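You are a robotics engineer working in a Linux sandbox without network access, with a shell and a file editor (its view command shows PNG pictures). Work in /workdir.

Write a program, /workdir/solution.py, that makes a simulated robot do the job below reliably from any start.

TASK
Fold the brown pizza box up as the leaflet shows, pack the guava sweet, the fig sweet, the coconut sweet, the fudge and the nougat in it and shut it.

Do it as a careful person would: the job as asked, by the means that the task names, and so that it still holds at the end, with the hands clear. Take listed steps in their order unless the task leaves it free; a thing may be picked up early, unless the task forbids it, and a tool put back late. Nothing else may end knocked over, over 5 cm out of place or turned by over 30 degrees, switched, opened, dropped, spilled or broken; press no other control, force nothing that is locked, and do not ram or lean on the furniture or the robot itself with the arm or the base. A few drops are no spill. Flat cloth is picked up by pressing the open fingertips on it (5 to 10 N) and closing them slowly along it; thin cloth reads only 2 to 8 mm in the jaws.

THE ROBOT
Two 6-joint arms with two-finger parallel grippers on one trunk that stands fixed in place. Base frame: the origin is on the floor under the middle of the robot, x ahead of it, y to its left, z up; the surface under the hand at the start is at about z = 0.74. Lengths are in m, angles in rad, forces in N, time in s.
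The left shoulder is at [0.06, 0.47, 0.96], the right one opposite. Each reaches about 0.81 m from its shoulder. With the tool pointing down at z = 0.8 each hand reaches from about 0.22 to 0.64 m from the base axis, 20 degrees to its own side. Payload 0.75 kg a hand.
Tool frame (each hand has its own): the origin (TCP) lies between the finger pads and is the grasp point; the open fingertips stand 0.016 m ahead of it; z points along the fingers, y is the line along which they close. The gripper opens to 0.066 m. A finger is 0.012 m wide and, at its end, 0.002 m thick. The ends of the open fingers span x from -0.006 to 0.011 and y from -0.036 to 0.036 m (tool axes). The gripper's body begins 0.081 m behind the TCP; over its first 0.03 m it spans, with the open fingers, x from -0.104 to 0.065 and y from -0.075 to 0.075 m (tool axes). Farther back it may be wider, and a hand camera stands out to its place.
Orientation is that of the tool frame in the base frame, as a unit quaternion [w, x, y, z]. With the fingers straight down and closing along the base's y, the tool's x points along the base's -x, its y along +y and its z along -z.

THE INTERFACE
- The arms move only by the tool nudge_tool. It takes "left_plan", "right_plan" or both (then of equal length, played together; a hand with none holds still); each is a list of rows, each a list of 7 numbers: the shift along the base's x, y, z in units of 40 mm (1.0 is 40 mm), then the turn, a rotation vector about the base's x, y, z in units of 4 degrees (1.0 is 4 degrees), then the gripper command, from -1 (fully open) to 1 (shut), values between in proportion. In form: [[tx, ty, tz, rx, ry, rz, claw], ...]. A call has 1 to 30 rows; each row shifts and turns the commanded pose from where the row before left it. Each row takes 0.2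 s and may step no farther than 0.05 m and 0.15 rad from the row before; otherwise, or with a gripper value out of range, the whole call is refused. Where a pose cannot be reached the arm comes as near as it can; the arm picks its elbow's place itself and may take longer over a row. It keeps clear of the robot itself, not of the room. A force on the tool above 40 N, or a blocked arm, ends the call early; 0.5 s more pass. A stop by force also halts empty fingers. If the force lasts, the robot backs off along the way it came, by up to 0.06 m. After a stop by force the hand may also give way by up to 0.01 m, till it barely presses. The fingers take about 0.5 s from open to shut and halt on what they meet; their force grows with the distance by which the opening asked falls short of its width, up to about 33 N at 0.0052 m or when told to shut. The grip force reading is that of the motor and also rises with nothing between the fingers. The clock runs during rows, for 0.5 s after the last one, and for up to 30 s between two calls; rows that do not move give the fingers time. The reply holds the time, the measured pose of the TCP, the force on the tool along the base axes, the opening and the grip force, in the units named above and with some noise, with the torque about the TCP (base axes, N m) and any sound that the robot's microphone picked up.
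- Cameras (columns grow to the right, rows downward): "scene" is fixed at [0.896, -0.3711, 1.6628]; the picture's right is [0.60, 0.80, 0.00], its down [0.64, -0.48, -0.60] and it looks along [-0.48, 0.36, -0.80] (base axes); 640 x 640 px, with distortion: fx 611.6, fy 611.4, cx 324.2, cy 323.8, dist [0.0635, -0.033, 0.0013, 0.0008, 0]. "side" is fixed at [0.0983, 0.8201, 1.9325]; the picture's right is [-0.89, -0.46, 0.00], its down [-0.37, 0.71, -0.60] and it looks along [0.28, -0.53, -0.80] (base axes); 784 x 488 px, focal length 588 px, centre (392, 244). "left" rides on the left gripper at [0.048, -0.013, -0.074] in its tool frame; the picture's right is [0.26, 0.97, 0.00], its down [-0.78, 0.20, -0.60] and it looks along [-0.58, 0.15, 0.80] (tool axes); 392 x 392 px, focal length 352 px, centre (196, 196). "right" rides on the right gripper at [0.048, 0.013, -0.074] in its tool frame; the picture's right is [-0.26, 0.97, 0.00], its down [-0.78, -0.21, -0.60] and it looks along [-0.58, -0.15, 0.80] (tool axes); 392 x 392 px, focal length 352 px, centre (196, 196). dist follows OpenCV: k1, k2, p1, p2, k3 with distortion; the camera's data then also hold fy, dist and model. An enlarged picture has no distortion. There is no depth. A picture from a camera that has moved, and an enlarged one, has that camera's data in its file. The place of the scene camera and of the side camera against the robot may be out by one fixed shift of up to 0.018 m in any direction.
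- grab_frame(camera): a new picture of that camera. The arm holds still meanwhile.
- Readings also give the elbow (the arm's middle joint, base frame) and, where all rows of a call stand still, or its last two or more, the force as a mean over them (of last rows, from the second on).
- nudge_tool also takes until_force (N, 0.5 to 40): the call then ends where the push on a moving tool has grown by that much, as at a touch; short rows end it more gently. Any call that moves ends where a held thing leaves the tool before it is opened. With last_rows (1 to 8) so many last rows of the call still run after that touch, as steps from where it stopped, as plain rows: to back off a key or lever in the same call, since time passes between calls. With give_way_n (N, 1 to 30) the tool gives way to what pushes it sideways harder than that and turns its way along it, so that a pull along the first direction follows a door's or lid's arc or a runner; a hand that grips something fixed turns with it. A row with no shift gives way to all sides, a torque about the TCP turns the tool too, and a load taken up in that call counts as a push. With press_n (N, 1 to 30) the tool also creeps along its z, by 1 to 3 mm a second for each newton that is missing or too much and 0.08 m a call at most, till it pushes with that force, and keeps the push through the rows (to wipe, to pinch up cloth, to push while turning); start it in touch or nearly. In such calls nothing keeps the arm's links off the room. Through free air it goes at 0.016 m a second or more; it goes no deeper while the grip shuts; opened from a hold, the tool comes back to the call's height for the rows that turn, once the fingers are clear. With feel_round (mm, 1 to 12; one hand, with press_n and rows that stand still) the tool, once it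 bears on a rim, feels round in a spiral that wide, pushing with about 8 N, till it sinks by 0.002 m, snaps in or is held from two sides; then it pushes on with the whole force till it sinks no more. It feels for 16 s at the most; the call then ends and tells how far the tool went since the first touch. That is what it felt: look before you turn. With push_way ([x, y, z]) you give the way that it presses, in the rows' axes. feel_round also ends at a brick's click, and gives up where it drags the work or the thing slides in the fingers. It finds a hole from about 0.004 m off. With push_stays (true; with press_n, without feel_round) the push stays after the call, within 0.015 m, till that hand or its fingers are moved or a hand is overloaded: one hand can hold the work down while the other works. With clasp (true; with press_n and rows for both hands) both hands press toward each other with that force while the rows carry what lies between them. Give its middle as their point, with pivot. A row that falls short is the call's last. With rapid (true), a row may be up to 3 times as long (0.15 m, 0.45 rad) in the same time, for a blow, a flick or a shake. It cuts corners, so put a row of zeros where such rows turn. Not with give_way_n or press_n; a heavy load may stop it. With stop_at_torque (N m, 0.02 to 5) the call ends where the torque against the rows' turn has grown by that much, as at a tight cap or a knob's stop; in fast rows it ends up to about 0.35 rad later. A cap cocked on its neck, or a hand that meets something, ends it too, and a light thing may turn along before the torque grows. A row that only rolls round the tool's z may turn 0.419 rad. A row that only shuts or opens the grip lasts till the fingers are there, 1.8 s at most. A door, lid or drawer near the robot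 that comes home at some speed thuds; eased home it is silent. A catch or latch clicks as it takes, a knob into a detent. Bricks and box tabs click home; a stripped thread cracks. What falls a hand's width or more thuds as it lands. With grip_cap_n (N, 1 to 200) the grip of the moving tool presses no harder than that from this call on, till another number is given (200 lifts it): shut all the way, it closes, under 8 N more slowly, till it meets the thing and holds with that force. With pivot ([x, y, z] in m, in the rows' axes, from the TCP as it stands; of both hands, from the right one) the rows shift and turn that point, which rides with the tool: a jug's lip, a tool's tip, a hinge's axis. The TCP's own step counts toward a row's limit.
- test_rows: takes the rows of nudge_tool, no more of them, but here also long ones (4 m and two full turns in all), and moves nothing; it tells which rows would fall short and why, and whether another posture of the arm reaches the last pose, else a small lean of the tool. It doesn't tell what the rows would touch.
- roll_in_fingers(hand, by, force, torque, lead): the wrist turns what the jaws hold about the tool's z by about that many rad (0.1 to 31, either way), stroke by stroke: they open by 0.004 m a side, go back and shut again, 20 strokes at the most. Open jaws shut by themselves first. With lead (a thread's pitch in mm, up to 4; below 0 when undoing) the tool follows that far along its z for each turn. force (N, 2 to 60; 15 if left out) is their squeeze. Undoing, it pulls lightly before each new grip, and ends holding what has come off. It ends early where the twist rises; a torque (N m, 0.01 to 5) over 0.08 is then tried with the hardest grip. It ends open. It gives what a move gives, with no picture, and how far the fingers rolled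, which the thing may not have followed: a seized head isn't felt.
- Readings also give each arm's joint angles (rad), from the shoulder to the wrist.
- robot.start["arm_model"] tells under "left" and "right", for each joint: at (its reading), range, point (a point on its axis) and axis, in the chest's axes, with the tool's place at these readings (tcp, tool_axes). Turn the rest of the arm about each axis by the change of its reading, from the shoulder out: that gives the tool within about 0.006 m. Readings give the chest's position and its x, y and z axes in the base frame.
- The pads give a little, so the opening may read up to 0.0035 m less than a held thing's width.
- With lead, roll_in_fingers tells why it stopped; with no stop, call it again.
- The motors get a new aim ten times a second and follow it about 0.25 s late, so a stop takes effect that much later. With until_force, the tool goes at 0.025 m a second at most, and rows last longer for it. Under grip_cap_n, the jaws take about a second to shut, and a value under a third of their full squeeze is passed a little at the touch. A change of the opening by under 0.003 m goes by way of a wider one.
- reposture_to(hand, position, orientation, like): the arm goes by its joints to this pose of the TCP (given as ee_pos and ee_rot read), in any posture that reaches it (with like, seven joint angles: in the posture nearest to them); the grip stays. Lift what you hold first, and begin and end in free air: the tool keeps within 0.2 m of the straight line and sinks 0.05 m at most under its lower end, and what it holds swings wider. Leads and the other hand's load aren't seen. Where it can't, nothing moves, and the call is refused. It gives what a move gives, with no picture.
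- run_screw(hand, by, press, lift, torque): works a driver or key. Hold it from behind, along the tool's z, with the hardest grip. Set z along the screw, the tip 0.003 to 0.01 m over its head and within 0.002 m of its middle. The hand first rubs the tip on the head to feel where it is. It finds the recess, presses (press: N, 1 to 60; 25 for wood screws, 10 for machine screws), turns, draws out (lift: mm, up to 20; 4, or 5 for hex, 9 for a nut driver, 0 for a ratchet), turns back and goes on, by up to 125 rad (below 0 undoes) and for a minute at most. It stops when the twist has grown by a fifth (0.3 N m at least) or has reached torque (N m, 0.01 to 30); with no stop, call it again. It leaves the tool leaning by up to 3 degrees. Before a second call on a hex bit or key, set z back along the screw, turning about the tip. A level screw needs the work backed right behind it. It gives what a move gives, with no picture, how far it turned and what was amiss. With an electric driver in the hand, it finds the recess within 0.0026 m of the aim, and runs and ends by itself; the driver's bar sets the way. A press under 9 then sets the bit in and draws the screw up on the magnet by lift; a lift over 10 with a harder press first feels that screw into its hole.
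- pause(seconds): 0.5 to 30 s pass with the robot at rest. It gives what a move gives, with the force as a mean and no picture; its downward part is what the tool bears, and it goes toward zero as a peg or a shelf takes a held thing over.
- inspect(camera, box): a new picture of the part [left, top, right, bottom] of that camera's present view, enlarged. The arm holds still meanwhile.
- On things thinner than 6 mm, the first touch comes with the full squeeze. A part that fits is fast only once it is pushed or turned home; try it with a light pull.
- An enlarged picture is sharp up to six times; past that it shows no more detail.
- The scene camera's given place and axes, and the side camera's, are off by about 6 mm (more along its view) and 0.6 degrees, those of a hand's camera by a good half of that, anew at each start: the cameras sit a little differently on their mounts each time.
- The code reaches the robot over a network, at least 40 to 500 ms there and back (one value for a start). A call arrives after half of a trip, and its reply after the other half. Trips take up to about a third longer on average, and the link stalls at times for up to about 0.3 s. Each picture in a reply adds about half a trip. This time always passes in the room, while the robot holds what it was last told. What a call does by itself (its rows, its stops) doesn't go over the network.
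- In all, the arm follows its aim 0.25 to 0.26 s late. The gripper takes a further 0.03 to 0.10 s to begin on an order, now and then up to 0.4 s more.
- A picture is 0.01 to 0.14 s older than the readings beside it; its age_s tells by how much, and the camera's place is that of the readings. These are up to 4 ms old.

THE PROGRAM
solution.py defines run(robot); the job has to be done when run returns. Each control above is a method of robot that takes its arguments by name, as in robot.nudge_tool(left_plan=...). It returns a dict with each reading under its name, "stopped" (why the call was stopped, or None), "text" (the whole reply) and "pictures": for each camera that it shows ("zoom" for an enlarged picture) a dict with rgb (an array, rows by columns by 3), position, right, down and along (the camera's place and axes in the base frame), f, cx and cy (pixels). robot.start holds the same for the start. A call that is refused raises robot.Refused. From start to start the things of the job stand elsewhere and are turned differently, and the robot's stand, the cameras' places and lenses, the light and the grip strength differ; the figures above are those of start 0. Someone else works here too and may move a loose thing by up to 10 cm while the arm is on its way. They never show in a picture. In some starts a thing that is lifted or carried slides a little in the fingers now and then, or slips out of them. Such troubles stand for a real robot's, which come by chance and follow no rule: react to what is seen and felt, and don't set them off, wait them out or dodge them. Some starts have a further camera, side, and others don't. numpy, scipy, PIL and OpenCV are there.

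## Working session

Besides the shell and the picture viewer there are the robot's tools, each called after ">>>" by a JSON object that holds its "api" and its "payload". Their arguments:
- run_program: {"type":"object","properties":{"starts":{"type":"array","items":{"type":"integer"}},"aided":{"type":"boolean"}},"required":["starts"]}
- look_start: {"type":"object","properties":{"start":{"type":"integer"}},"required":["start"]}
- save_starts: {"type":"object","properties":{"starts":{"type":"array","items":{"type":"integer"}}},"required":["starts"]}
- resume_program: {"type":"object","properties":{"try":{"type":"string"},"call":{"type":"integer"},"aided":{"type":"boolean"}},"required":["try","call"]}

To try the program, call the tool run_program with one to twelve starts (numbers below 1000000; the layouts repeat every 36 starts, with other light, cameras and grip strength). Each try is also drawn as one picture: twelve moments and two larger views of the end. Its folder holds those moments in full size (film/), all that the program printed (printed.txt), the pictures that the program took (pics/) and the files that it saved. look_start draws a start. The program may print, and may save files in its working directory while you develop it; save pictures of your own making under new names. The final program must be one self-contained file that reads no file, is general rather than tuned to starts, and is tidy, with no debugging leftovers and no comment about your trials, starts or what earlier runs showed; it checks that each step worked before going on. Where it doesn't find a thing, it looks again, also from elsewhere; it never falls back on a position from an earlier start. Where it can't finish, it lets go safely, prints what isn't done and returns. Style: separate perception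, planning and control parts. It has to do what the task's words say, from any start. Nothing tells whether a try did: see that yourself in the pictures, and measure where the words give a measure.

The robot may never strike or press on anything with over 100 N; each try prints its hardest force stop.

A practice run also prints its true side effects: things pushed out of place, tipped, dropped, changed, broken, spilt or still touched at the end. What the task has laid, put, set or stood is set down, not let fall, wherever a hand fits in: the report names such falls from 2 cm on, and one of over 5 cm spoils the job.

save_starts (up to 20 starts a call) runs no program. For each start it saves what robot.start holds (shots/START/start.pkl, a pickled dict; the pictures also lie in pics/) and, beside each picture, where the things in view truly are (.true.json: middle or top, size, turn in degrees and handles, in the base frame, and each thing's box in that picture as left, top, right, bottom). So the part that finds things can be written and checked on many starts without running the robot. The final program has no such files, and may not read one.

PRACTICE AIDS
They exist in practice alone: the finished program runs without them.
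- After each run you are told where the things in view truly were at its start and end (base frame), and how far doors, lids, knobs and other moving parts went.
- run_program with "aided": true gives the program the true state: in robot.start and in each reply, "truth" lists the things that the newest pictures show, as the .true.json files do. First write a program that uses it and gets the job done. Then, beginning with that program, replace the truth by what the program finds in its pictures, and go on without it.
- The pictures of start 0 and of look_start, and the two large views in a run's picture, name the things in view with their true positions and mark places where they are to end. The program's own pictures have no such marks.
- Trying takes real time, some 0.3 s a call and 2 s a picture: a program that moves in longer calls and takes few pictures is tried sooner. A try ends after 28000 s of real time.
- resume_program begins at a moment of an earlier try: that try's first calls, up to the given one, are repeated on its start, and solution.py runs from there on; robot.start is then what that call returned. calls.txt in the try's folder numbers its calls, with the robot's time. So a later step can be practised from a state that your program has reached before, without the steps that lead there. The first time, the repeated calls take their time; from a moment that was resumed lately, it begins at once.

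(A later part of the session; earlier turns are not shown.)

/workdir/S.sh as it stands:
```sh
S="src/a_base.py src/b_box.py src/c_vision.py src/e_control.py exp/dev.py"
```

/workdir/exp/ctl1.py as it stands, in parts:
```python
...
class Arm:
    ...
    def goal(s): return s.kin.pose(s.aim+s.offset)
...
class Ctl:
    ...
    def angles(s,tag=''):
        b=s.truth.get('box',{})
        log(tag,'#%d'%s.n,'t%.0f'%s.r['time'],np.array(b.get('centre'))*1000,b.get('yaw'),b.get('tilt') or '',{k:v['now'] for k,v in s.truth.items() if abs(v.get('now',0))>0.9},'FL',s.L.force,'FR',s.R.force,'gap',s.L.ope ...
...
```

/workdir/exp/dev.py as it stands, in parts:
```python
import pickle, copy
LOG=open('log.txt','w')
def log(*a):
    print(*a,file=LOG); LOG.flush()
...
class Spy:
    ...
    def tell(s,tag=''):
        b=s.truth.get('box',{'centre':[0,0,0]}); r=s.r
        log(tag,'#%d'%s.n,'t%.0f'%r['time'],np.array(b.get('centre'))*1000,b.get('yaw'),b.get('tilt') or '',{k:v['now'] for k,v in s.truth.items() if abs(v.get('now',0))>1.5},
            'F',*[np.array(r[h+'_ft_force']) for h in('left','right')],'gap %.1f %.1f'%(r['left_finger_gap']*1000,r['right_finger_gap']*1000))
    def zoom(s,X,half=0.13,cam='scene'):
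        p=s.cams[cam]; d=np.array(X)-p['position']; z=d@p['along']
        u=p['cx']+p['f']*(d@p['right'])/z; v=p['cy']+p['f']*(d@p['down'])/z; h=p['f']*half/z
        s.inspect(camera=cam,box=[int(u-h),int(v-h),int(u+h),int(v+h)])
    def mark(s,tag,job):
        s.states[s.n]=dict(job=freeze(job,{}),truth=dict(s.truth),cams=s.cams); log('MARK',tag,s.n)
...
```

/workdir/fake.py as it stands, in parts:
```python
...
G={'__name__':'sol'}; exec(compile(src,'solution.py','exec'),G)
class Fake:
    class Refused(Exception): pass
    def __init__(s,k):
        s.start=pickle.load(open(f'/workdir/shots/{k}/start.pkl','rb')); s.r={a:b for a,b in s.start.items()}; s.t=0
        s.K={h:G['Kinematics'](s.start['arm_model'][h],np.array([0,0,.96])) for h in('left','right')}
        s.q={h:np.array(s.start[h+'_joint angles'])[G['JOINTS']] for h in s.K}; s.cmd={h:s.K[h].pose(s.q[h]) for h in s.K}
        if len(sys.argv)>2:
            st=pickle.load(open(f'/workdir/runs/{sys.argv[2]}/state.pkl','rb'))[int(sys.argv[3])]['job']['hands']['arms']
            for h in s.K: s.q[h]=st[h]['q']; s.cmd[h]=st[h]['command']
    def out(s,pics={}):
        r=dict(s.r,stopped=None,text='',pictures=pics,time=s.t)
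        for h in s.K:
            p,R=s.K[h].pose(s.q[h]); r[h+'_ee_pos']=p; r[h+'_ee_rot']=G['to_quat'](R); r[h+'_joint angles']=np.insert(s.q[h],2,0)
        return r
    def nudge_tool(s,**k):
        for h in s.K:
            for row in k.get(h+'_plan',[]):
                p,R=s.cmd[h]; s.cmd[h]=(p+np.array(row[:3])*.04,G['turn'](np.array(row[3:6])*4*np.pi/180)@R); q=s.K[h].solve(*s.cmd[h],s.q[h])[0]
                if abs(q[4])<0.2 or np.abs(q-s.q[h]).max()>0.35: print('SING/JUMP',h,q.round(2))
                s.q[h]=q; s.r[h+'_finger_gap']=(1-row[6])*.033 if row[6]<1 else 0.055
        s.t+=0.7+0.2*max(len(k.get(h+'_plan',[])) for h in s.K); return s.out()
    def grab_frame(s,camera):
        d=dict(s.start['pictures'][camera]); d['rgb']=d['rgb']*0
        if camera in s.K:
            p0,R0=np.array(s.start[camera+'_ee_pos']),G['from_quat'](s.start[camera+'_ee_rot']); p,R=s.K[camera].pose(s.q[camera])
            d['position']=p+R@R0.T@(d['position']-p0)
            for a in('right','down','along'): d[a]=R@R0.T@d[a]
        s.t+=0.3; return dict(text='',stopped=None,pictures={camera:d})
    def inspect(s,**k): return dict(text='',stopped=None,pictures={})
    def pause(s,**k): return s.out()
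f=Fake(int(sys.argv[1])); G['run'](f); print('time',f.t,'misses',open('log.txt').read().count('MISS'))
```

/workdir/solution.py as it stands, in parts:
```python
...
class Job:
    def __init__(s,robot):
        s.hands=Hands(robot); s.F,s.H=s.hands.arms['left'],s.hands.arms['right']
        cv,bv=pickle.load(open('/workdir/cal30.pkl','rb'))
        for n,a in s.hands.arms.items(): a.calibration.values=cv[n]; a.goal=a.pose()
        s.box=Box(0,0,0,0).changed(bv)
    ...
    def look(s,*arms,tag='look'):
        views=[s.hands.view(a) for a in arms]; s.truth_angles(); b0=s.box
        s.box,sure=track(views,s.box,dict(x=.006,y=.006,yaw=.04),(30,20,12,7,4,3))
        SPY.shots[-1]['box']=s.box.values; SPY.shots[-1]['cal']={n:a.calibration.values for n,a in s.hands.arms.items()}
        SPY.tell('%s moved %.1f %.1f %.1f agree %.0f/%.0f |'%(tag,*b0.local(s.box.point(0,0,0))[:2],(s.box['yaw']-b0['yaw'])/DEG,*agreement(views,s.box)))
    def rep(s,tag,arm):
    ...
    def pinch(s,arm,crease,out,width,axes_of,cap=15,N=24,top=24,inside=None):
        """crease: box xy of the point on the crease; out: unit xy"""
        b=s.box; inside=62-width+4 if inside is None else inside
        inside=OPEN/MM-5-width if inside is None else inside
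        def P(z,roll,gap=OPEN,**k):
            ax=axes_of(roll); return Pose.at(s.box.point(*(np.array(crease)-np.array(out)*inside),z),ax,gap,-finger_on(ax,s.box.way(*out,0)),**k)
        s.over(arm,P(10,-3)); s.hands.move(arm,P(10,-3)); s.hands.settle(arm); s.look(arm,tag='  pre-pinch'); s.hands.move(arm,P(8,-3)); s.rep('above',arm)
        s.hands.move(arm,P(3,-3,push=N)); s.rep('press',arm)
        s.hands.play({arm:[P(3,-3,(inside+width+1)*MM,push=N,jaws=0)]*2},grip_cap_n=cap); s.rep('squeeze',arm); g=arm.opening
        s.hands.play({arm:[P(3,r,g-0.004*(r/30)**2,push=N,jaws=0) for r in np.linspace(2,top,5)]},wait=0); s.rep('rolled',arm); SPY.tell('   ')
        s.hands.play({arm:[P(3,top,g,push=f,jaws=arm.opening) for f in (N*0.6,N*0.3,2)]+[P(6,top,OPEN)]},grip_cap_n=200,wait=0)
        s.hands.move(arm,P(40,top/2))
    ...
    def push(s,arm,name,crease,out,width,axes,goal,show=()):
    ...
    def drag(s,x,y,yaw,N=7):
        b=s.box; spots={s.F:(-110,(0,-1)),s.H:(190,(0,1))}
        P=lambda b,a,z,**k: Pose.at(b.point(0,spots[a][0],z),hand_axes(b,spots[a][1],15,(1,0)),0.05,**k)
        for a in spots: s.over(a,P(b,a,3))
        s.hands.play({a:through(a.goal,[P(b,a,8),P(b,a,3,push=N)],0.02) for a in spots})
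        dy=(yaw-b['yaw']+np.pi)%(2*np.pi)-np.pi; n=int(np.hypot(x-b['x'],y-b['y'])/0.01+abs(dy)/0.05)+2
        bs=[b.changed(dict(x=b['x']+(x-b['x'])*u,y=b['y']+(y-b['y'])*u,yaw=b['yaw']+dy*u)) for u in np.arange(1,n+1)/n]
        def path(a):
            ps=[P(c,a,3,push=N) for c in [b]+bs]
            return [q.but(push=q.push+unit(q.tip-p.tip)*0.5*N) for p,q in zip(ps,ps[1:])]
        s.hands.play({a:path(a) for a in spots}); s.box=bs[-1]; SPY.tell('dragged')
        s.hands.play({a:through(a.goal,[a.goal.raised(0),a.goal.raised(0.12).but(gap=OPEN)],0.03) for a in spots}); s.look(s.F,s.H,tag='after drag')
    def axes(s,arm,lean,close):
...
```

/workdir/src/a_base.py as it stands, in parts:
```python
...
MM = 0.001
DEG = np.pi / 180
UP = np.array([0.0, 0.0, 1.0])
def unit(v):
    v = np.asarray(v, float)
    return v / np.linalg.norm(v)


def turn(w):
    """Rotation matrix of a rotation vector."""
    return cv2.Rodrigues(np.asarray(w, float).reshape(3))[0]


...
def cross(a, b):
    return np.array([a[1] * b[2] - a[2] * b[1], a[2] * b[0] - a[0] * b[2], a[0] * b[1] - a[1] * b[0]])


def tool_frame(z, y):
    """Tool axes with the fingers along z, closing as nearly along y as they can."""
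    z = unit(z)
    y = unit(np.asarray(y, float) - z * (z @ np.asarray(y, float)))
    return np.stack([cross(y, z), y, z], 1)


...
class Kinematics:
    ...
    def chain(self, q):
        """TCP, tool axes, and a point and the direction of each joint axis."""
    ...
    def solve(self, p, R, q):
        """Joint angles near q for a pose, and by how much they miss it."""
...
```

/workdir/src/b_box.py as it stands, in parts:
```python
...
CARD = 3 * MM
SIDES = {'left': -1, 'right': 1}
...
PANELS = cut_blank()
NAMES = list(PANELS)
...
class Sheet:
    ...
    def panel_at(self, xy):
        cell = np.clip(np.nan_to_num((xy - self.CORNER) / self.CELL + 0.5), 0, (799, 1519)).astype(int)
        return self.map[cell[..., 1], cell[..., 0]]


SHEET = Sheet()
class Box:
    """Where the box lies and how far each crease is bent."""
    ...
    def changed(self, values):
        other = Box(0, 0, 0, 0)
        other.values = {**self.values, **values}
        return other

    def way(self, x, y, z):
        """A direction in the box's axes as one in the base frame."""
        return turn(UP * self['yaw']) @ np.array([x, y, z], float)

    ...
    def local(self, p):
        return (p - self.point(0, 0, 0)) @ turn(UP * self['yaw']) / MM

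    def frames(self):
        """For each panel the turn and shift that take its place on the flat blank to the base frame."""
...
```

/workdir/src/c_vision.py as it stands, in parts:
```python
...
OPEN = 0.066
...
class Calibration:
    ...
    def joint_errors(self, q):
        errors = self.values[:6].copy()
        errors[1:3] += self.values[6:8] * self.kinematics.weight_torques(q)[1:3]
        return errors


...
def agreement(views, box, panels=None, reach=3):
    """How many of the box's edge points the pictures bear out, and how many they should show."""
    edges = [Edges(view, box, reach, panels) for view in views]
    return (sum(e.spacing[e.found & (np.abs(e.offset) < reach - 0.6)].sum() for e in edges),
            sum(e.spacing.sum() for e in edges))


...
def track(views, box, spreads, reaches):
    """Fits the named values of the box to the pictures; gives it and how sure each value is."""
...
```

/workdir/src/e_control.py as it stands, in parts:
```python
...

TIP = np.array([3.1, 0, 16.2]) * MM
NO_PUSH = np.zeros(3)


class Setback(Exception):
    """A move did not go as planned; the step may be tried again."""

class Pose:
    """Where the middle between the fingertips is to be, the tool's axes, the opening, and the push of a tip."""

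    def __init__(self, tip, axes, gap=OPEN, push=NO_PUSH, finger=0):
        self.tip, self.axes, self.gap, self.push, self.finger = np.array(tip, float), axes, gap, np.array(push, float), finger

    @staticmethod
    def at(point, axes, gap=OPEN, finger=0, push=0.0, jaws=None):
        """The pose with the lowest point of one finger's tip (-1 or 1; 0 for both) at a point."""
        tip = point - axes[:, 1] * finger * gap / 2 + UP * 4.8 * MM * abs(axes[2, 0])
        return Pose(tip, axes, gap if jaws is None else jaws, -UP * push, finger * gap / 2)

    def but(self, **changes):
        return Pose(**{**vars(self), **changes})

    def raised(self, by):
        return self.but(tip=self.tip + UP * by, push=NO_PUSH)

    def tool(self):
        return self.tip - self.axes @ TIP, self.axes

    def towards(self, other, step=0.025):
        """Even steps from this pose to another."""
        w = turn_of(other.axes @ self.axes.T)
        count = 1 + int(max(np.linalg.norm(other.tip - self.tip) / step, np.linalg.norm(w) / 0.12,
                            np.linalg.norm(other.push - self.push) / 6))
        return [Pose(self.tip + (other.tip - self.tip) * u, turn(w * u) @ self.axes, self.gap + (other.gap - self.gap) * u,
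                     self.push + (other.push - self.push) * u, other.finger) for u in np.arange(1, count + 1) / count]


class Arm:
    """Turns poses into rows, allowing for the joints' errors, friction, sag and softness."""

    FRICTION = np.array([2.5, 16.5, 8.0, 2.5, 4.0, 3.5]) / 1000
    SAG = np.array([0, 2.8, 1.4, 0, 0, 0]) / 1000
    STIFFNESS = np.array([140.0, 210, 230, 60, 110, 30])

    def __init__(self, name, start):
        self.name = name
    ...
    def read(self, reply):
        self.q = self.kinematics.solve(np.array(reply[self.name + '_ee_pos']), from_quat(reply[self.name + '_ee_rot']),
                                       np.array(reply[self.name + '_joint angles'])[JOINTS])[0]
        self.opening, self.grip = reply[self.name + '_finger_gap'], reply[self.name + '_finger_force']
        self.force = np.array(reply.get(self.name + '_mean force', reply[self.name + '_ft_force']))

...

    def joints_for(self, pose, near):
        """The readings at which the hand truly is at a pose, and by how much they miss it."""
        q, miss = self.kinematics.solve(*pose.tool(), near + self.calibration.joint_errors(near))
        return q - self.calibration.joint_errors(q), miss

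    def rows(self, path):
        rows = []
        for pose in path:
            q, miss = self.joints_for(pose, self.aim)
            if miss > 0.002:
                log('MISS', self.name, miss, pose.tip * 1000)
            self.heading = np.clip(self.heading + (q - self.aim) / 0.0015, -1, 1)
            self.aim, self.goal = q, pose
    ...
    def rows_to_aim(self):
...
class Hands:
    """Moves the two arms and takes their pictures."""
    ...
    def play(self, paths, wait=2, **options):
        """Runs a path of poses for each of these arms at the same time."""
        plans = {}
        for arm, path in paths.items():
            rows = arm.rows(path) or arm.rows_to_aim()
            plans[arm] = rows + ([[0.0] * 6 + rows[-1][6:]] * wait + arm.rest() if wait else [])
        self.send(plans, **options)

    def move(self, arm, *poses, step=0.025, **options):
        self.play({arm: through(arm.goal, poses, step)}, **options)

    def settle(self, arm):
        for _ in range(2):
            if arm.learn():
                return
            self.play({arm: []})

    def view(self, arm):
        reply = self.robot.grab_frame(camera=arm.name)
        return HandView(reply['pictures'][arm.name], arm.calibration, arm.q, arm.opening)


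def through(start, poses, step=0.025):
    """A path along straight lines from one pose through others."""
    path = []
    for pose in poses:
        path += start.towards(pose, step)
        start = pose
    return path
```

View /workdir/v/a.png

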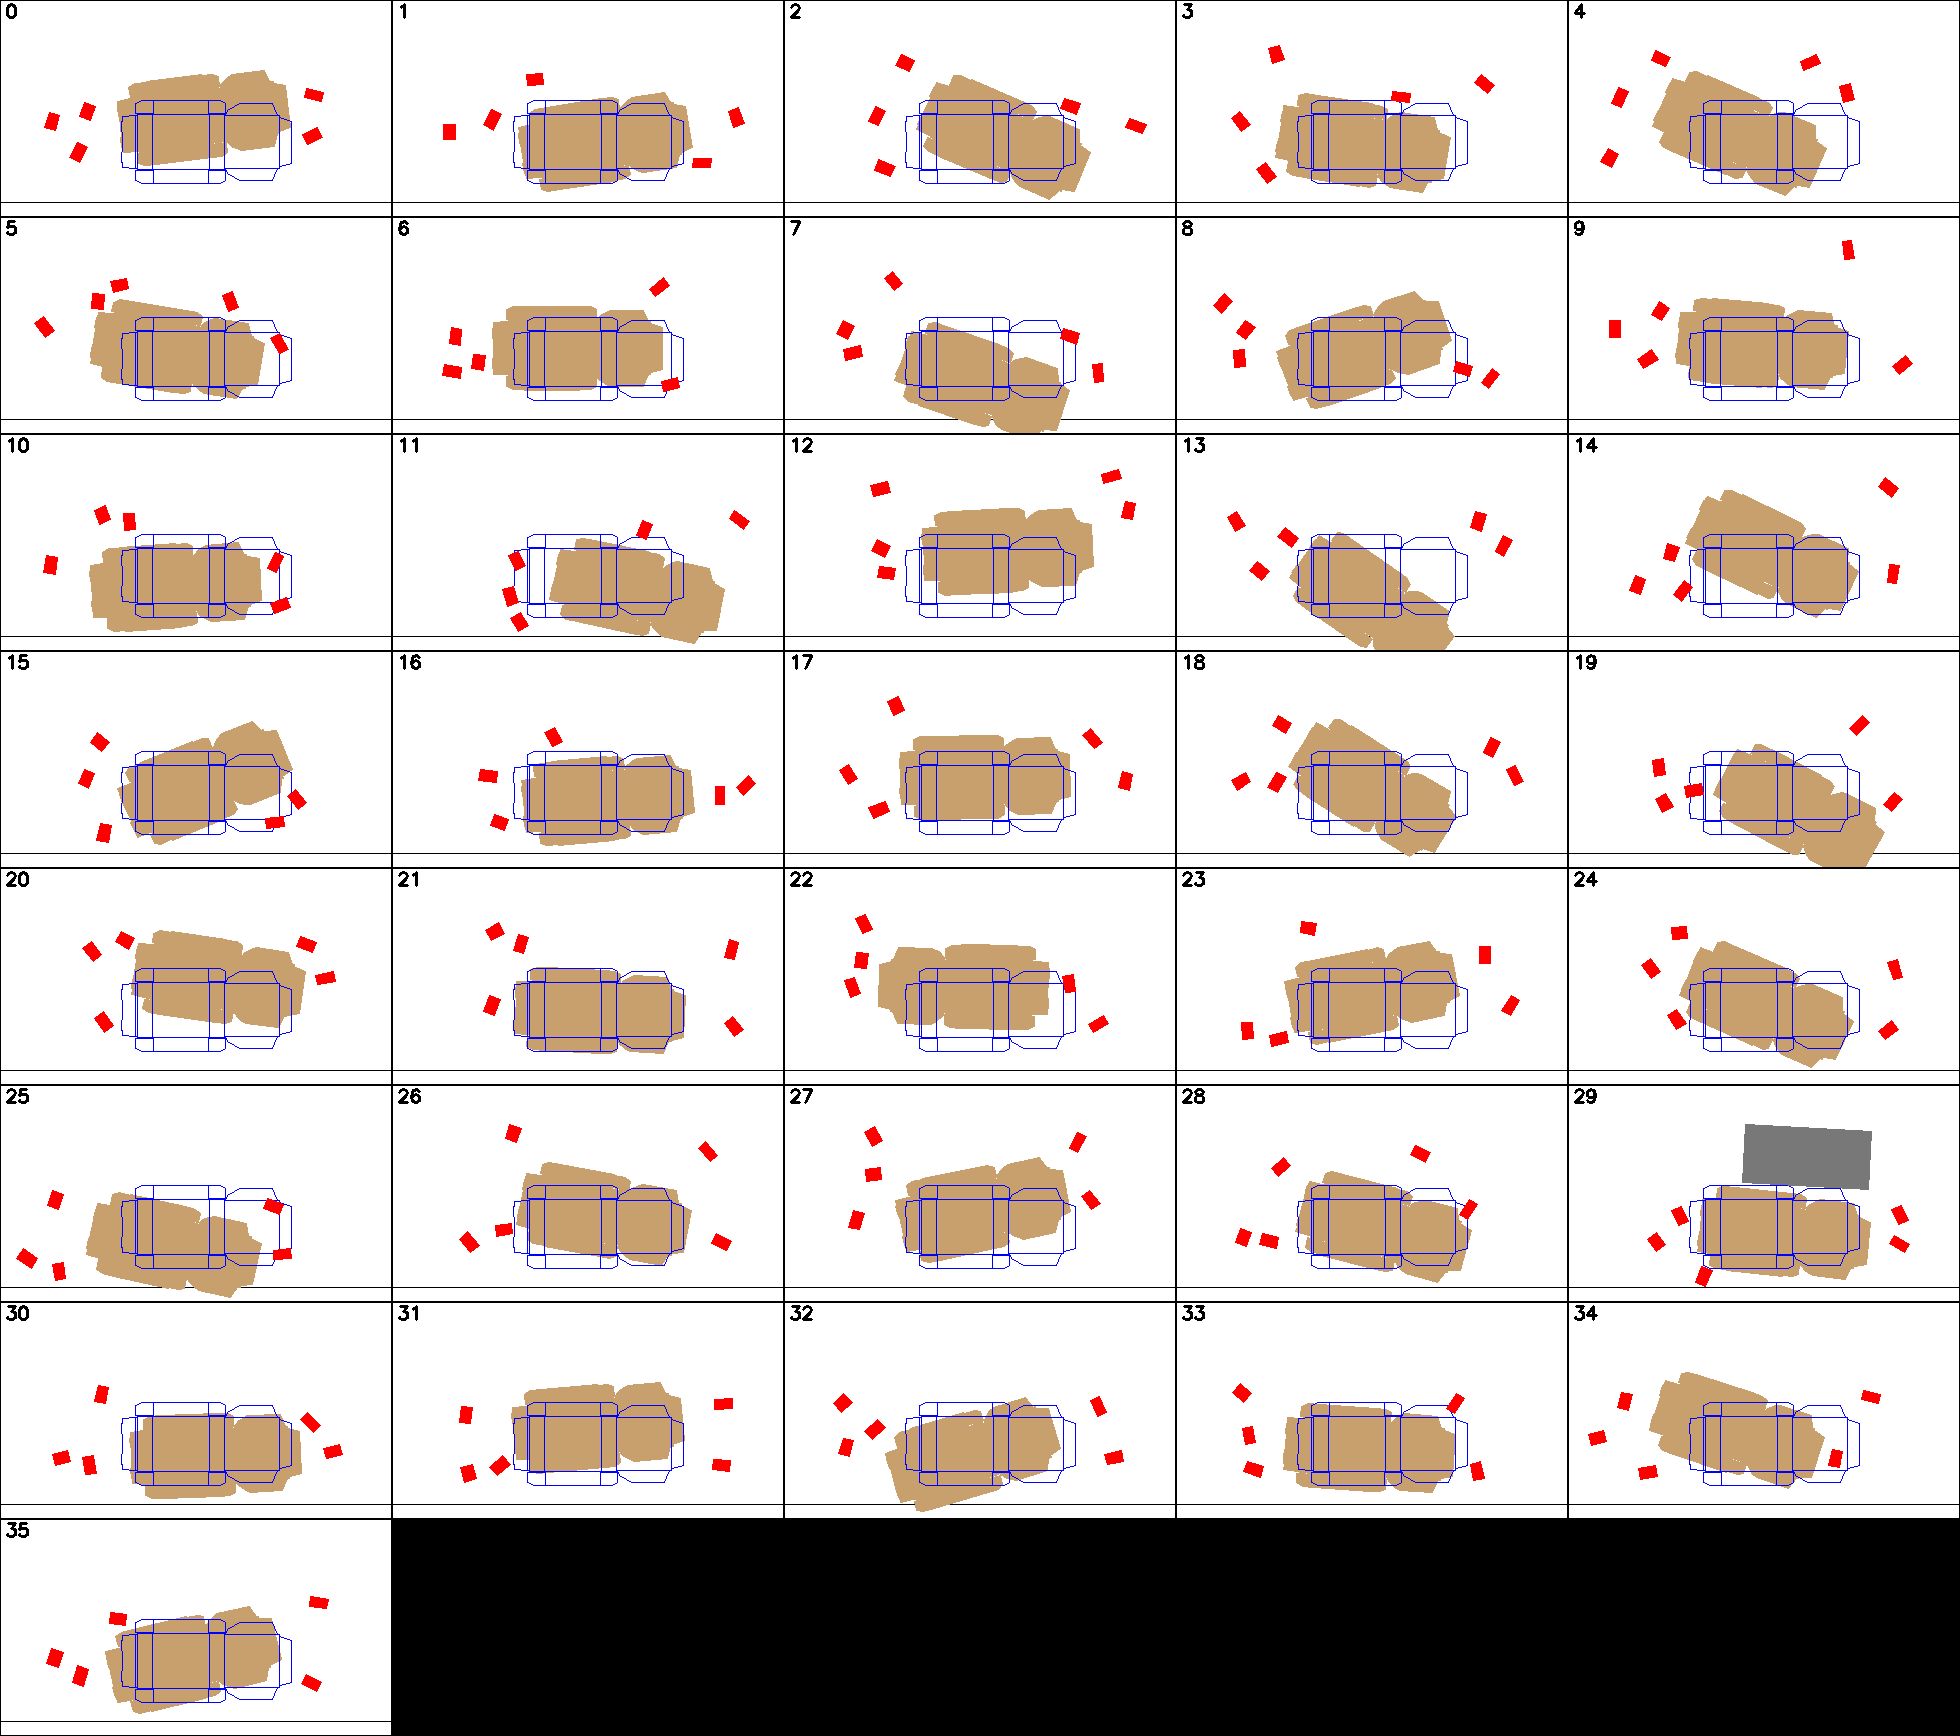

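```bash
cd /workdir; python3 - <<'E'
s=open('src/e_control.py').read()
a=s.index('class Pose:'); b=s.index('class Arm:')
pose=s[a:b]
c=s.index('def through(')
thr=s[c:]
s=s[:a]+s[b:c].rstrip()+'\n'
s=s.replace('''TIP = np.array([3.1, 0, 16.2]) * MM
NO_PUSH = np.zeros(3)


''','''
''')
s=s.replace('''    def joints_for(self, pose, near):
        """The readings at which the hand truly is at a pose, and by how much they miss it."""
        q, miss = self.kinematics.solve(*pose.tool(), near + self.calibration.joint_errors(near))
        return q - self.calibration.joint_errors(q), miss

    def rows(self, path):
        rows = []
        for pose in path:
            q, miss = self.joints_for(pose, self.aim)
            if miss > 0.002:
                log('MISS', self.name, miss, pose.tip * 1000)
            self.heading''','''    def joints_along(self, path):
        """The readings at which the hand truly is at each pose, or None if one is out of reach."""
        q, joints = self.aim + self.calibration.joint_errors(self.aim), []
        for pose in path:
            q, miss = self.kinematics.solve(*pose.tool(), q)
            if miss > 0.001:
                return None
            joints.append(q - self.calibration.joint_errors(q))
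        return joints

    def rows(self, path, joints):
        rows = []
        for pose, q in zip(path, joints):
            self.heading''')
s=s.replace('''        plans = {}
        for arm, path in paths.items():
            rows = arm.rows(path) or arm.rows_to_aim()
''','''        joints, plans = {arm: arm.joints_along(path) for arm, path in paths.items()}, {}
        if None in joints.values():
            raise Setback('out of reach')
        for arm, path in paths.items():
            rows = arm.rows(path, joints[arm]) or arm.rows_to_aim()
''')
open('src/e_control.py','w').write(s)
open('src/d_plan.py','w').write('''

# ---------------------------------------------------------------- planning

TIP = np.array([3.1, 0, 16.2]) * MM
NO_PUSH = np.zeros(3)
SHOULDERS = {'left': np.array([0.06, 0.47, 0.96]), 'right': np.array([0.06, -0.47, 0.96])}


'''+pose+thr)
E
cat >> src/d_plan.py <<'E'


def leaning(box, hand, lean, close):
    """Tool axes for a hand that leans back by these degrees along the box's x and y and closes along a line of the box.

    Of the two ways round, it is the one with the camera towards the hand's own shoulder."""
    axes = tool_frame(-box.way(*np.tan(np.array(lean) * DEG), 1), box.way(*close, 0))
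    return axes * [-1, -1, 1] if axes[:, 0] @ (SHOULDERS[hand] - [0.4, 0, 0.96]) < 0 else axes


def rolled(axes, out, degrees):
    """Tool axes turned so that the finger on the side `out` rises."""
    return turn(cross(out, UP) * degrees * DEG) @ axes


def finger_on(axes, way):
    return 1 if axes[:, 1] @ way > 0 else -1


def finger_outline(gap, fingers):
    """Points along the edges of these fingers, from the middle between the tips, in tool axes."""
    ends = np.array([[(7.9, 0.6, 16.2), (23.8, 0.6, -53)], [(-1.7, 0.6, 16.2), (-16.3, 0.6, -53)],
                     [(7.9, 1.5, 16.2), (23.8, 25.9, -53)], [(-1.7, 1.5, 16.2), (-16.3, 25.9, -53)]]) * MM
    points = np.concatenate([np.linspace(a, b, 60) for a, b in ends]) + [0, gap / 2, 0]
    return np.concatenate([points * [1, finger, 1] for finger in fingers]) - TIP


def against(box, name, spot, axes, gap=0.0, fingers=(-1, 1), force=0.0):
    """The pose in which fingers bear on a panel's outer face, with their tip at a spot of it (mm on the flat blank)."""
    index = NAMES.index(name)
    R, t = (part[index] for part in box.frames())
    finger = np.mean(fingers) * gap / 2
    tip = R @ (np.array([*spot, 0]) * MM) + t - axes[:, 1] * finger
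    points = (tip + finger_outline(gap, fingers) @ axes.T - t) @ R
    over = SHEET.panel_at(points[:, :2]) == index
    depth = max(points[over, 2].max(initial=0.0), 0.0) + CARD / 2
    return Pose(tip - R[:, 2] * depth, axes, gap, R[:, 2] * force, finger)


YIELD, SET = 13.0, 0.6


def set_after(degrees):
    """The angle that a crease keeps after it was bent this far."""
    return SET * max(degrees - YIELD, 0)


def bend_for(degrees):
    return YIELD + degrees / SET


def moment(length, degrees, rest):
    """What a crease of this length (mm) pushes back with, in N m, when it is bent from the angle it rests at."""
    return 2.1e-5 * length * max(degrees - max(rest, set_after(degrees)), 0)


class Flap:
    """A panel that is bent up from the table, and the place along its crease where a finger meets it (all in mm)."""

    def __init__(self, name, along, last=None):
        _, crease, out, outline = PANELS[name]
        self.name, self.last, self.out = name, last or name, np.array(out, float)
        self.crease = np.where(self.out == 0, along, crease)
        self.length = np.ptp(np.array(outline) @ self.out[::-1])
        self.width = next(w for w in np.arange(60, 0, -0.25)
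                          if SHEET.panel_at((self.crease + self.out * w) * MM) == NAMES.index(self.last))

    def at(self, box, out, z):
        return box.point(*(self.crease + self.out * out), z)

    def edge(self, box):
        """How far out from the crease and how high above the table the lower side of the free edge is."""
        corner = np.array([[*(self.crease + self.out * self.width), -1.5]]) * MM
        corner = box.local(box.place([NAMES.index(self.last)], corner)[0])
        return (corner[:2] - self.crease) @ self.out, corner[2]


def pinch_path(box, flap, axes, inside, roll):
    """One tip presses inside the crease, the other closes on the edge and lifts it as the hand rolls."""
    out, span, press = box.way(*flap.out, 0), (inside + flap.edge(box)[0]) * MM, 18

    def pose(z, degrees, gap, push=0.0, jaws=None):
        return Pose.at(flap.at(box, -inside, z), rolled(axes, out, degrees), gap, -finger_on(axes, out), push, jaws)

    wide, tight = min(span + 0.008, OPEN), span - 0.006
    down = through(pose(10, -3, wide), [pose(5, -3, wide), pose(3, -3, wide, press)])
    squeeze = [pose(3, -3, span + 0.001, press, tight)] * 5
    lift = [pose(3, degrees, span - 0.003 * (degrees / 30) ** 2, press, tight) for degrees in np.linspace(-3, roll, 5)[1:]]
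    away = [lift[-1], lift[-1].but(push=lift[-1].push / 2), lift[-1].raised(0.002), lift[-1].raised(0.02)]
    return [pose(10, -3, wide)] + down + squeeze + lift + away


def bend_path(box, flap, axes, angles, rest):
    """A finger's pad follows the edge of a flap up, and its tip then presses the flap over."""
    out, path = box.way(*flap.out, 0), []
    first_bite = np.clip(flap.edge(box)[1] - 1.5, 0, 10)
    for degrees in angles:
        c, s = np.cos(degrees * DEG), np.sin(degrees * DEG)
        along, outer = out * c + UP * s, out * s - UP * c
        bite = np.interp(degrees, [40, 85], [first_bite, 11])
        point = flap.at(box, 0.6, 1.5) + (along * flap.width + outer * 1.5 - (UP if c > 0 else along) * bite) * MM
        lever = (flap.width - bite * (s if c > 0 else 1)) * MM
        path.append(Pose.at(point, axes, OPEN, finger_on(axes, out)).but(push=-outer * moment(flap.length, degrees, rest) / lever))
    return path


def ear_path(box, name, axes, angles, rest):
    """The shut fingers sweep an ear round its upright crease."""
    _, (x, y), (_, out), outline = PANELS[name]
    lever = np.ptp(np.array(outline)[:, 1]) - 17
    return [against(box.changed({name: degrees * DEG}), name, (x, y + out * lever), axes,
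                    force=moment(43, degrees, rest) / lever / MM) for degrees in angles]


ROLL_OVER = np.array([
    # front wall, wall top, inner wall (degrees); fingertip's distance from the edge (mm); hand's lean (degrees)
    (0, 0, 0, 0, 30), (20, 4, 3, 2, 30), (45, 10, 8, 6, 30), (66, 18, 13, 12, 30), (82, 28, 20, 17, 30),
    (90, 40, 30, 18, 30), (90, 52, 42, 18, 27), (90, 66, 57, 17, 15), (90, 78, 72, 16, 5), (90, 86, 86, 15, 0)], float)


def roll_over_path(box, hand):
    """One finger pushes the front wall up and its far end over; the other then backs the wall from outside."""
    creases, out, path = ('front wall', 'wall top', 'inner wall'), box.way(0, -1, 0), []
    flap = Flap('wall top', 0, 'inner wall')
    height = flap.edge(box)[1]
    for place in np.arange(0, len(ROLL_OVER) - 0.9, 1 / 4):
        *angles, bite, lean = (np.interp(place, np.arange(len(ROLL_OVER)), column) for column in ROLL_OVER.T)
        state = box.changed({name: max(a * DEG, min(box[name], 2 * a * DEG + 15 * DEG)) for name, a in zip(creases, angles)})
        axes = leaning(box, hand, (0, -lean), (0, 1))
        inner, total = -finger_on(axes, out), sum(state[name] for name in creases) / DEG
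        if total < 80:
            edge_out, edge_z = flap.edge(state)
            below = min(max(bite, min(height, 8) - 2), edge_z - 1.5) * MM
            tip = flap.at(box, edge_out, edge_z) + (axes[:, 2] * np.cos(19.4 * DEG) - axes[:, 1] * inner * np.sin(19.4 * DEG)) * below
            path.append(Pose(tip - axes[:, 1] * inner * 1.5 * MM, axes, 0.0))
            continue
        force = moment(178, angles[2], 0) / (45 - bite) / MM
        pose = against(state, 'inner wall', (0, -196.5 + bite), axes, 0.0, (inner,), force)
        backing = ((box.point(0, -98.6, 0) - pose.tip) @ out) / abs(axes[:, 1] @ out)
        gap = np.interp(total, [85, 130, 160, 184], [0, 0.052, 0.052, backing])
        path.append(Pose(pose.tip - axes[:, 1] * inner * gap / 2, axes, gap, pose.push * np.interp(total, [180, 250], [1, 0]), inner * gap / 2))
    return path
E
cat > exp/ops.py <<'E'


class Job:
    def __init__(s,robot):
        s.hands=Hands(robot); s.F,s.H=s.hands.arms['left'],s.hands.arms['right']
        cv,bv=pickle.load(open('/workdir/cal30.pkl','rb'))
        for n,a in s.hands.arms.items(): a.calibration.values=cv[n]; a.goal=a.pose()
        s.box=Box(0,0,0,0).changed(bv)
    def expect(s,**v): s.box=s.box.changed(v)
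    def look(s,*arms,tag='look',quiet=False):
        views=[s.hands.view(a) for a in arms]; prior=s.box.values
        if not FAKE: s.box=s.box.changed({k:v['now']*DEG for k,v in SPY.truth.items() if 'now' in v})
        b0=s.box
        s.box,sure=track(views,s.box,dict(x=.006,y=.006,yaw=.04),(30,20,12,7,4,3))
        for sh in SPY.shots[-len(arms):]: sh.update(box=s.box.values,prior=prior,tag=tag,cal={n:a.calibration.values for n,a in s.hands.arms.items()})
        t='%s moved %.1f %.1f %.1f agree %.0f/%.0f |'%(tag,*b0.local(s.box.point(0,0,0))[:2],(s.box['yaw']-b0['yaw'])/DEG,*agreement(views,s.box))
        log(t) if quiet else SPY.tell(t)
    def rep(s,tag,arm):
        p=arm.pose(); log(tag,arm.name,'tips',*[s.box.local(p.tip+p.axes[:,1]*k*p.gap/2) for k in(-1,1)],'err',(p.tip-arm.goal.tip)@turn(UP*s.box['yaw'])*1000,'grip',arm.grip,'F',arm.force@turn(UP*s.box['yaw']))
    def axes(s,arm,lean,close): return leaning(s.box,arm.name,lean,close)
    def way_to(s,arm,pose,z=0.085):
        g=arm.goal; h=s.box['z']+z; lifted=g.raised(max(0,h-g.tip[2]))
        return through(g,([g.raised(0)] if g.push.any() else [])+[lifted,pose.raised(max(0,h-pose.tip[2])),pose],0.04)
    def go(s,arm,pose,z=0.085,**k): s.hands.play({arm:s.way_to(arm,pose,z)},**k)
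    def watch(s,arm,x,y,z=150,lean=5):
        """a pose from which the camera looks at a place of the box"""
        ax=s.axes(arm,(0,-lean if arm is s.F else lean),(1,0)); along=ax@[-0.58,0.15 if arm.name=='left' else -0.15,0.8]
        eye=s.box.point(x,y,15)-along*((z+75)*MM/-along[2])
        return Pose(eye-ax@(np.array([0.048,-0.013 if arm.name=='left' else 0.013,-0.074])-TIP),ax)
    def hold(s,arm,x,y,lean,gap=0.04,N=22):
        ax=s.axes(arm,lean,(1,0)); P=lambda z,**k: Pose.at(s.box.point(x,y,z),ax,gap,**k)
        s.hands.play({arm:s.way_to(arm,P(10))+through(P(10),[P(5),P(3,push=N)])})
    def pinch(s,arm,flap,lean=(0,0),inside=10,roll=27):
        for t in range(4):
            if flap.edge(s.box)[1]>4.5: return
            path=lambda: pinch_path(s.box,flap,s.axes(arm,lean,flap.out),inside,roll)
            s.go(arm,path()[0]); s.hands.settle(arm); s.look(arm,tag='  pre-pinch '+flap.name,quiet=True)
            p=path(); s.hands.play({arm:p[:-4]},grip_cap_n=10,wait=0); s.rep('  rolled',arm); SPY.tell('   ')
            s.hands.play({arm:p[-4:]},wait=0)
            s.hands.move(arm,p[0].raised(0.05),grip_cap_n=200); s.expect(**{flap.last:10*DEG}); s.look(arm,tag='PINCHED '+flap.name)
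    def bend(s,arm,flap,lean,goal,extra=0):
        now=min(s.box[flap.name]/DEG,88); o=s.box.way(*flap.out,0)
        def path(a,b,step,rest): return bend_path(s.box,flap,rolled(s.axes(arm,lean,flap.out),o,-3),np.linspace(a,b,int(abs(b-a)/step)+2),rest)
        start=lambda: (lambda p: p.but(tip=p.tip+o*0.006+UP*0.001))(path(now,goal,7,now)[0])
        s.go(arm,start()); s.hands.settle(arm); s.look(arm,tag='  pre-bend '+flap.name,quiet=True)
        p=path(now,goal,7,now); p+=[p[-1].but(push=p[-1].push+unit(p[-1].push)*extra)]
        s.hands.play({arm:[start()]+p}); s.rep('  bent',arm); SPY.tell('   ')
        back=path(goal,max(now,set_after(goal)-10),20,set_after(goal))
        s.hands.play({arm:back+through(back[-1],[back[-1].raised(0.05)])}); s.expect(**{flap.name:set_after(goal)*DEG})
    def ear(s,arm,name,lean,goal):
        now=s.box[name]/DEG
        def path(a,b,step,rest): return ear_path(s.box,name,s.axes(arm,lean,(1,0)),np.linspace(a,b,int(abs(b-a)/step)+2),rest)
        s.go(arm,path(now-14,goal,10,now)[0]); s.hands.settle(arm); s.look(arm,tag='  pre-ear '+name,quiet=True)
        s.hands.play({arm:path(now-14,goal,10,now)}); s.rep('  swept',arm); SPY.tell('   ')
        back=path(goal,set_after(goal)-8,20,set_after(goal))
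        s.hands.play({arm:back+through(back[-1],[back[-1].raised(0.04)])}); s.expect(**{name:set_after(goal)*DEG})
    def drag(s,x,y,yaw,N=7,spots=(-110,190)):
        b=s.box; spots={s.F:(spots[0],(0,-15)),s.H:(spots[1],(0,15))}
        P=lambda b,a,z,**k: Pose.at(b.point(0,spots[a][0],z),leaning(b,a.name,spots[a][1],(1,0)),0.05,**k)
        s.hands.play({a:s.way_to(a,P(b,a,10)) for a in spots},wait=0)
        s.hands.play({a:through(a.goal,[P(b,a,6),P(b,a,3,push=N)],0.02) for a in spots})
        dy=(yaw-b['yaw']+np.pi)%(2*np.pi)-np.pi; n=int(np.hypot(x-b['x'],y-b['y'])/0.01+abs(dy)/0.05)+2
        bs=[b.changed(dict(x=b['x']+(x-b['x'])*u,y=b['y']+(y-b['y'])*u,yaw=b['yaw']+dy*u)) for u in np.arange(1,n+1)/n]
        def path(a):
            ps=[P(c,a,3,push=N) for c in [b]+bs]
            return [q.but(push=q.push+unit(q.tip-p.tip)*0.5*N) for p,q in zip(ps,ps[1:])]
        s.hands.play({a:path(a) for a in spots}); s.box=bs[-1]
        s.both(s.watch(s.F,0,-60),s.watch(s.H,0,200)); s.look(s.F,s.H,tag='after drag')
    def both(s,f,h): s.hands.play({s.F:s.way_to(s.F,f),s.H:s.way_to(s.H,h)})
E
cat > exp/e9.py <<'E'
def main(robot):
    global JOB
    JOB=j=Job(robot); F,H=j.F,j.H; h=j.hands
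    j.drag(0.385,0.06,np.pi)
    for s,name in ((-1,'left side'),(1,'right side')):
        j.pinch(F,Flap(name,-55),(0,-5))
        j.hold(H,-s*35,30,(0,35))
        j.bend(F,Flap(name,-25),(0,-20),150,8)
        j.both(j.watch(F,s*50,-40),j.watch(H,s*50,170)); j.look(F,H,tag='AFTER '+name)
    robot.mark('sides',j)
    j.hold(H,0,15,(0,35),0.066)
    for side,s in SIDES.items():
        j.ear(F,side+' front ear',(0,-12),160); j.go(F,j.watch(F,s*50,-90,100,0)); j.look(F,H,tag='AFTER ear')
    j.both(j.watch(F,0,-60),j.watch(H,0,170)); j.hold(F,0,-5,(0,-30),0.066)
    for side,s in SIDES.items():
        j.ear(H,side+' back ear',(0,12),160); j.go(H,j.watch(H,s*50,90,100,0)); j.look(F,H,tag='AFTER ear')
    j.both(j.watch(F,0,-60),j.watch(H,0,170)); j.look(F,H,tag='EARS'); robot.zoom(j.box.point(0,0,0),0.2); robot.mark('ears',j)
    j.go(H,j.watch(H,0,230))
    j.pinch(F,Flap('wall top',0,'inner wall'),(0,0),3,32); robot.mark('front pinched',j)
    j.hold(H,0,20,(0,25))
    p=roll_over_path(j.box,F.name); o=j.box.way(0,-1,0)
    j.go(F,p[0].but(tip=p[0].tip+o*0.007)); h.settle(F); j.look(F,tag='  pre-roll'); p=roll_over_path(j.box,F.name)
    for k in range(0,len(p),4):
        h.play({F:p[max(k-3,0):k+1]},wait=0); j.rep('  roll %d'%k,F); robot.tell('     ')
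        if k in(20,28): robot.zoom(j.box.point(0,-90,30),0.1)
    h.play({F:[p[-1].but(gap=0)]*3}); j.rep('  shut',F); robot.tell('     '); robot.zoom(j.box.point(0,-90,30),0.1)
    h.play({F:[p[-1].but(gap=0.03)]*3}); j.expect(**dict.fromkeys(('front wall','wall top','inner wall'),np.pi/2))
    j.both(j.watch(F,0,-60),j.watch(H,0,120)); j.look(F,H,tag='FRONT'); robot.zoom(j.box.point(0,0,0),0.2); robot.mark('front',j)
E
python3 - <<'E'
s=open('/workdir/exp/dev.py').read()
if 'FAKE' not in s: s=s.replace("LOG=open","FAKE=False\nLOG=open")
open('/workdir/exp/dev.py','w').write(s)
s=open('/workdir/fake.py').read()
s=s.replace("class Fake:","""G['FAKE']=True
from scipy.spatial import cKDTree
def cuboid(lo,hi,step=8):
    g=np.stack(np.meshgrid(*[np.linspace(a,b,int((b-a)/step)+2) for a,b in zip(lo,hi)],indexing='ij'),-1).reshape(-1,3)
    return g[(np.isclose(g,lo)|np.isclose(g,hi)).any(1)]/1000
def body(h,gap):
    c=-14 if h=='left' else 14; g=gap*500
    parts=dict(rails=cuboid((-30,-75,-100),(30,75,-81)),blob=cuboid((-104,-21,-135),(-30,21,-85)),cube=cuboid((43,c-11,-93),(65,c+11,-71),5),wrist=cuboid((-30,-30,-220),(30,30,-100),12),
      carriage=np.r_[cuboid((-16,g,-81),(24,g+26,-53)),cuboid((-16,-g-26,-81),(24,-g,-53))],finger=(G['finger_outline'](gap,(-1,1))+G['TIP'])[::3])
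    return np.concatenate(list(parts.values())),np.concatenate([[k]*len(v) for k,v in parts.items()])
def check(s,worst):
    P={}
    for h in s.K:
        arm=G['JOB'].hands.arms[h]; p,R=s.K[h].pose(s.q[h]+arm.calibration.joint_errors(s.q[h])); pts,names=body(h,s.r[h+'_finger_gap']); P[h]=(p+pts@R.T,names)
    def note(key,d,limit):
        if d<limit and d<worst.get(key,9): worst[key]=d
    d,i=cKDTree(P['left'][0]).query(P['right'][0]); k=d.argmin(); note('hands %s-%s'%(P['left'][1][i[k]],P['right'][1][k]),d[k],0.02)
    R,t=G['JOB'].box.frames()
    for h,(X,names) in P.items():
        d=np.maximum(X[:,0]-0.18,np.maximum(X[:,2]-0.833,0.79-X[:,2])); k=d.argmin(); note('%s %s-platform'%(h,names[k]),d[k],0.012)
        m=names!='finger'; note(h+' body-table',X[m,2].min()-0.74,0.033)
        note(h+' reach',0.606-np.linalg.norm(s.K[h].chain(s.q[h])[2][4]-G['SHOULDERS'][h]),0.025)
        for n,name in enumerate(G['NAMES']):
            L=(X[m]-t[n])@R[n]; on=G['SHEET'].panel_at(L[:,:2])==n
            if on.any(): k=np.abs(L[on,2]).argmin(); note('%s %s-%s'%(h,names[m][on][k],name),abs(L[on,2][k]),0.008)
class Fake:""")
s=s.replace("""        for h in s.K:
            for row in k.get(h+'_plan',[]):
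""","""        worst={}
        for i in range(max(len(k.get(h+'_plan',[])) for h in s.K)):
            if i and 'JOB' in G: check(s,worst)
            for h in [h for h in s.K if h+'_plan' in k]:
                row=k[h+'_plan'][i]
""").replace("(1-row[6])*.033 if row[6]<1 else 0.055","(1-row[6])*.033")
s=s.replace("        s.t+=0.7+","        if worst: G['log']('NEAR',G['SPY'].n+1,{a:round(b*1000) for a,b in worst.items()})\n        s.t+=0.7+")
s=s.replace("print('SING/JUMP',h,q.round(2))","G['log']('SING/JUMP',h,(q*100).round())")
s=s.replace("f=Fake(int(sys.argv[1])); G['run'](f); print('time',f.t,'misses',open('log.txt').read().count('MISS'))","""f=Fake(int(sys.argv[1]))
try: G['run'](f)
finally:
    last=''
    for l in open('log.txt'):
        if l.startswith(('NEAR','SING')): print(last[:28].ljust(28),l.strip()[:200]); last=''
        elif 'moved' in l: last=l.split('moved')[0].strip()
    print('time',f.t,'calls',G['SPY'].n)""")
open('/workdir/fake.py','w').write(s)
E
echo 'S="src/a_base.py src/b_box.py src/c_vision.py src/d_plan.py src/e_control.py exp/dev.py"' > S.sh; . ./S.sh; ./mk.sh $S exp/ops.py exp/e9.py; time python3 fake.py 30
```

```text
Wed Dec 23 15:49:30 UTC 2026
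pre-pinch left side          NEAR 11 {'left body-table': 19}
                             NEAR 12 {'left body-table': 29}
PINCHED left side            NEAR 15 {'right body-table': 4, 'right cube-back wall': 3, 'right cube-lid': 7}
                             NEAR 16 {'right body-table': 10}
                             NEAR 17 {'right body-table': 10}
pre-bend left side           NEAR 19 {'right body-table': 10, 'hands blob-blob': 15}
                             NEAR 20 {'right body-table': 10}
                             NEAR 21 {'right body-table': 19}
AFTER left side              NEAR 24 {'left rails-platform': 6}
                             NEAR 25 {'left rails-platform': 10}
                             NEAR 26 {'left rails-platform': 10}
pre-pinch right side         NEAR 28 {'left rails-platform': 3}
                             NEAR 29 {'left body-table': 29}
PINCHED right side           NEAR 32 {'right body-table': 0, 'right rails-left back ear': 1, 'right carriage-floor': 7, 'right cube-back wall': 0, 'right cube-lid': 3, 'right rails-left side': 1}
                             NEAR 33 {'right body-table': 7, 'right cube-back wall': 6, 'right rails-left side': 2, 'right rails-left back ear': 2, 'left rails-platform': 10}
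                             NEAR 34 {'right body-table': 7, 'right cube-back wall': 6, 'right rails-left side': 2, 'right rails-left back ear': 2}
pre-bend right side          NEAR 36 {'left rails-platform': 12, 'right body-table': 7, 'right cube-back wall': 6, 'right rails-left side': 2, 'right rails-left back ear': 2, 'hands blob-blob': 10}
                             NEAR 37 {'hands blob-blob': 17, 'right body-table': 7, 'right cube-back wall': 6, 'right rails-left side': 2, 'right rails-left back ear': 2}
                             NEAR 38 {'right body-table': 17, 'right rails-left back ear': 2}
AFTER right side             NEAR 41 {'right body-table': 1, 'right carriage-floor': 5, 'right cube-back wall': 0}
                             NEAR 42 {'right body-table': 7, 'right cube-back wall': 7}
                             NEAR 43 {'right body-table': 7, 'right cube-back wall': 7}
                             NEAR 44 {'right body-table': 7, 'right cube-back wall': 7}
pre-ear left front ear       NEAR 46 {'right body-table': 7, 'right cube-back wall': 7}
                             NEAR 47 {'right body-table': 7, 'right cube-back wall': 7}
                             NEAR 48 {'right body-table': 7, 'right cube-back wall': 7}
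AFTER ear                    NEAR 51 {'right body-table': 7, 'right cube-back wall': 7, 'left rails-platform': 6}
                             NEAR 52 {'right body-table': 7, 'right cube-back wall': 7}
                             NEAR 53 {'right body-table': 7, 'right cube-back wall': 7}
pre-ear right front ear      NEAR 55 {'right body-table': 7, 'right cube-back wall': 7, 'hands blob-blob': 8}
                             NEAR 56 {'right body-table': 7, 'right cube-back wall': 7, 'hands blob-blob': 18}
                             NEAR 57 {'right body-table': 7, 'right cube-back wall': 7}
AFTER ear                    NEAR 60 {'right body-table': 17}
                             NEAR 61 {'left body-table': 19, 'left rails-left front ear': 5, 'left cube-right front ear': 0}
                             NEAR 62 {'left body-table': 27}
                             NEAR 63 {'left body-table': 27}
                             NEAR 64 {'left body-table': 27}
pre-ear left back ear        NEAR 66 {'left body-table': 27, 'hands blob-blob': 20, 'right reach': 18}
                             NEAR 67 {'left body-table': 27, 'right reach': 19}
                             NEAR 68 {'left body-table': 27}
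AFTER ear                    NEAR 71 {'left body-table': 27, 'right rails-platform': 9}
                             NEAR 72 {'left body-table': 27}
                             NEAR 73 {'left body-table': 27}
pre-ear right back ear       NEAR 75 {'left body-table': 27, 'hands blob-blob': 10, 'hands blob-rails': 16}
                             NEAR 76 {'left body-table': 27, 'hands blob-blob': 11}
                             NEAR 77 {'left body-table': 27}
pre-pinch wall top           NEAR 89 {'left body-table': 31}
                             NEAR 90 {'left body-table': 23}
PINCHED wall top             NEAR 93 {'right body-table': 8, 'right rails-left back ear': 1, 'right rails-right back ear': 3, 'right carriage-floor': 7, 'right carriage-right back ear': 0}
                             NEAR 94 {'right body-table': 19, 'right rails-left back ear': 0, 'right rails-right back ear': 0}
                             NEAR 95 {'right body-table': 19, 'right rails-left back ear': 0, 'right rails-right back ear': 0}
pre-roll                     NEAR 98 {'right body-table': 19, 'right rails-left back ear': 0, 'right rails-right back ear': 0}
                             NEAR 99 {'right body-table': 19, 'right rails-left back ear': 0, 'right rails-right back ear': 0}
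                             NEAR 100 {'right body-table': 19, 'right rails-left back ear': 0, 'right rails-right back ear': 0}
                             NEAR 101 {'right body-table': 19, 'right rails-left back ear': 0, 'right rails-right back ear': 0}
                             NEAR 102 {'right body-table': 19, 'right rails-left back ear': 0, 'right rails-right back ear': 0}
                             NEAR 104 {'right body-table': 19, 'right rails-left back ear': 0, 'right rails-right back ear': 0}
                             NEAR 105 {'right body-table': 19, 'right rails-left back ear': 0, 'right rails-right back ear': 0}
                             NEAR 107 {'right body-table': 19, 'right rails-left back ear': 0, 'right rails-right back ear': 0, 'hands rails-blob': 11}
                             NEAR 108 {'hands rails-blob': 2, 'right body-table': 19, 'right rails-left back ear': 0, 'right rails-right back ear': 0}
                             NEAR 109 {'hands rails-blob': 2, 'right body-table': 19, 'right rails-left back ear': 0, 'right rails-right back ear': 0}
                             NEAR 111 {'hands rails-blob': 3, 'right body-table': 19, 'right rails-left back ear': 0, 'right rails-right back ear': 0}
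                             NEAR 112 {'hands rails-blob': 11, 'right body-table': 30}
time 223.40000000000006 calls 115
real	0m8.535s
user	0m8.469s
sys	0m0.160s
```

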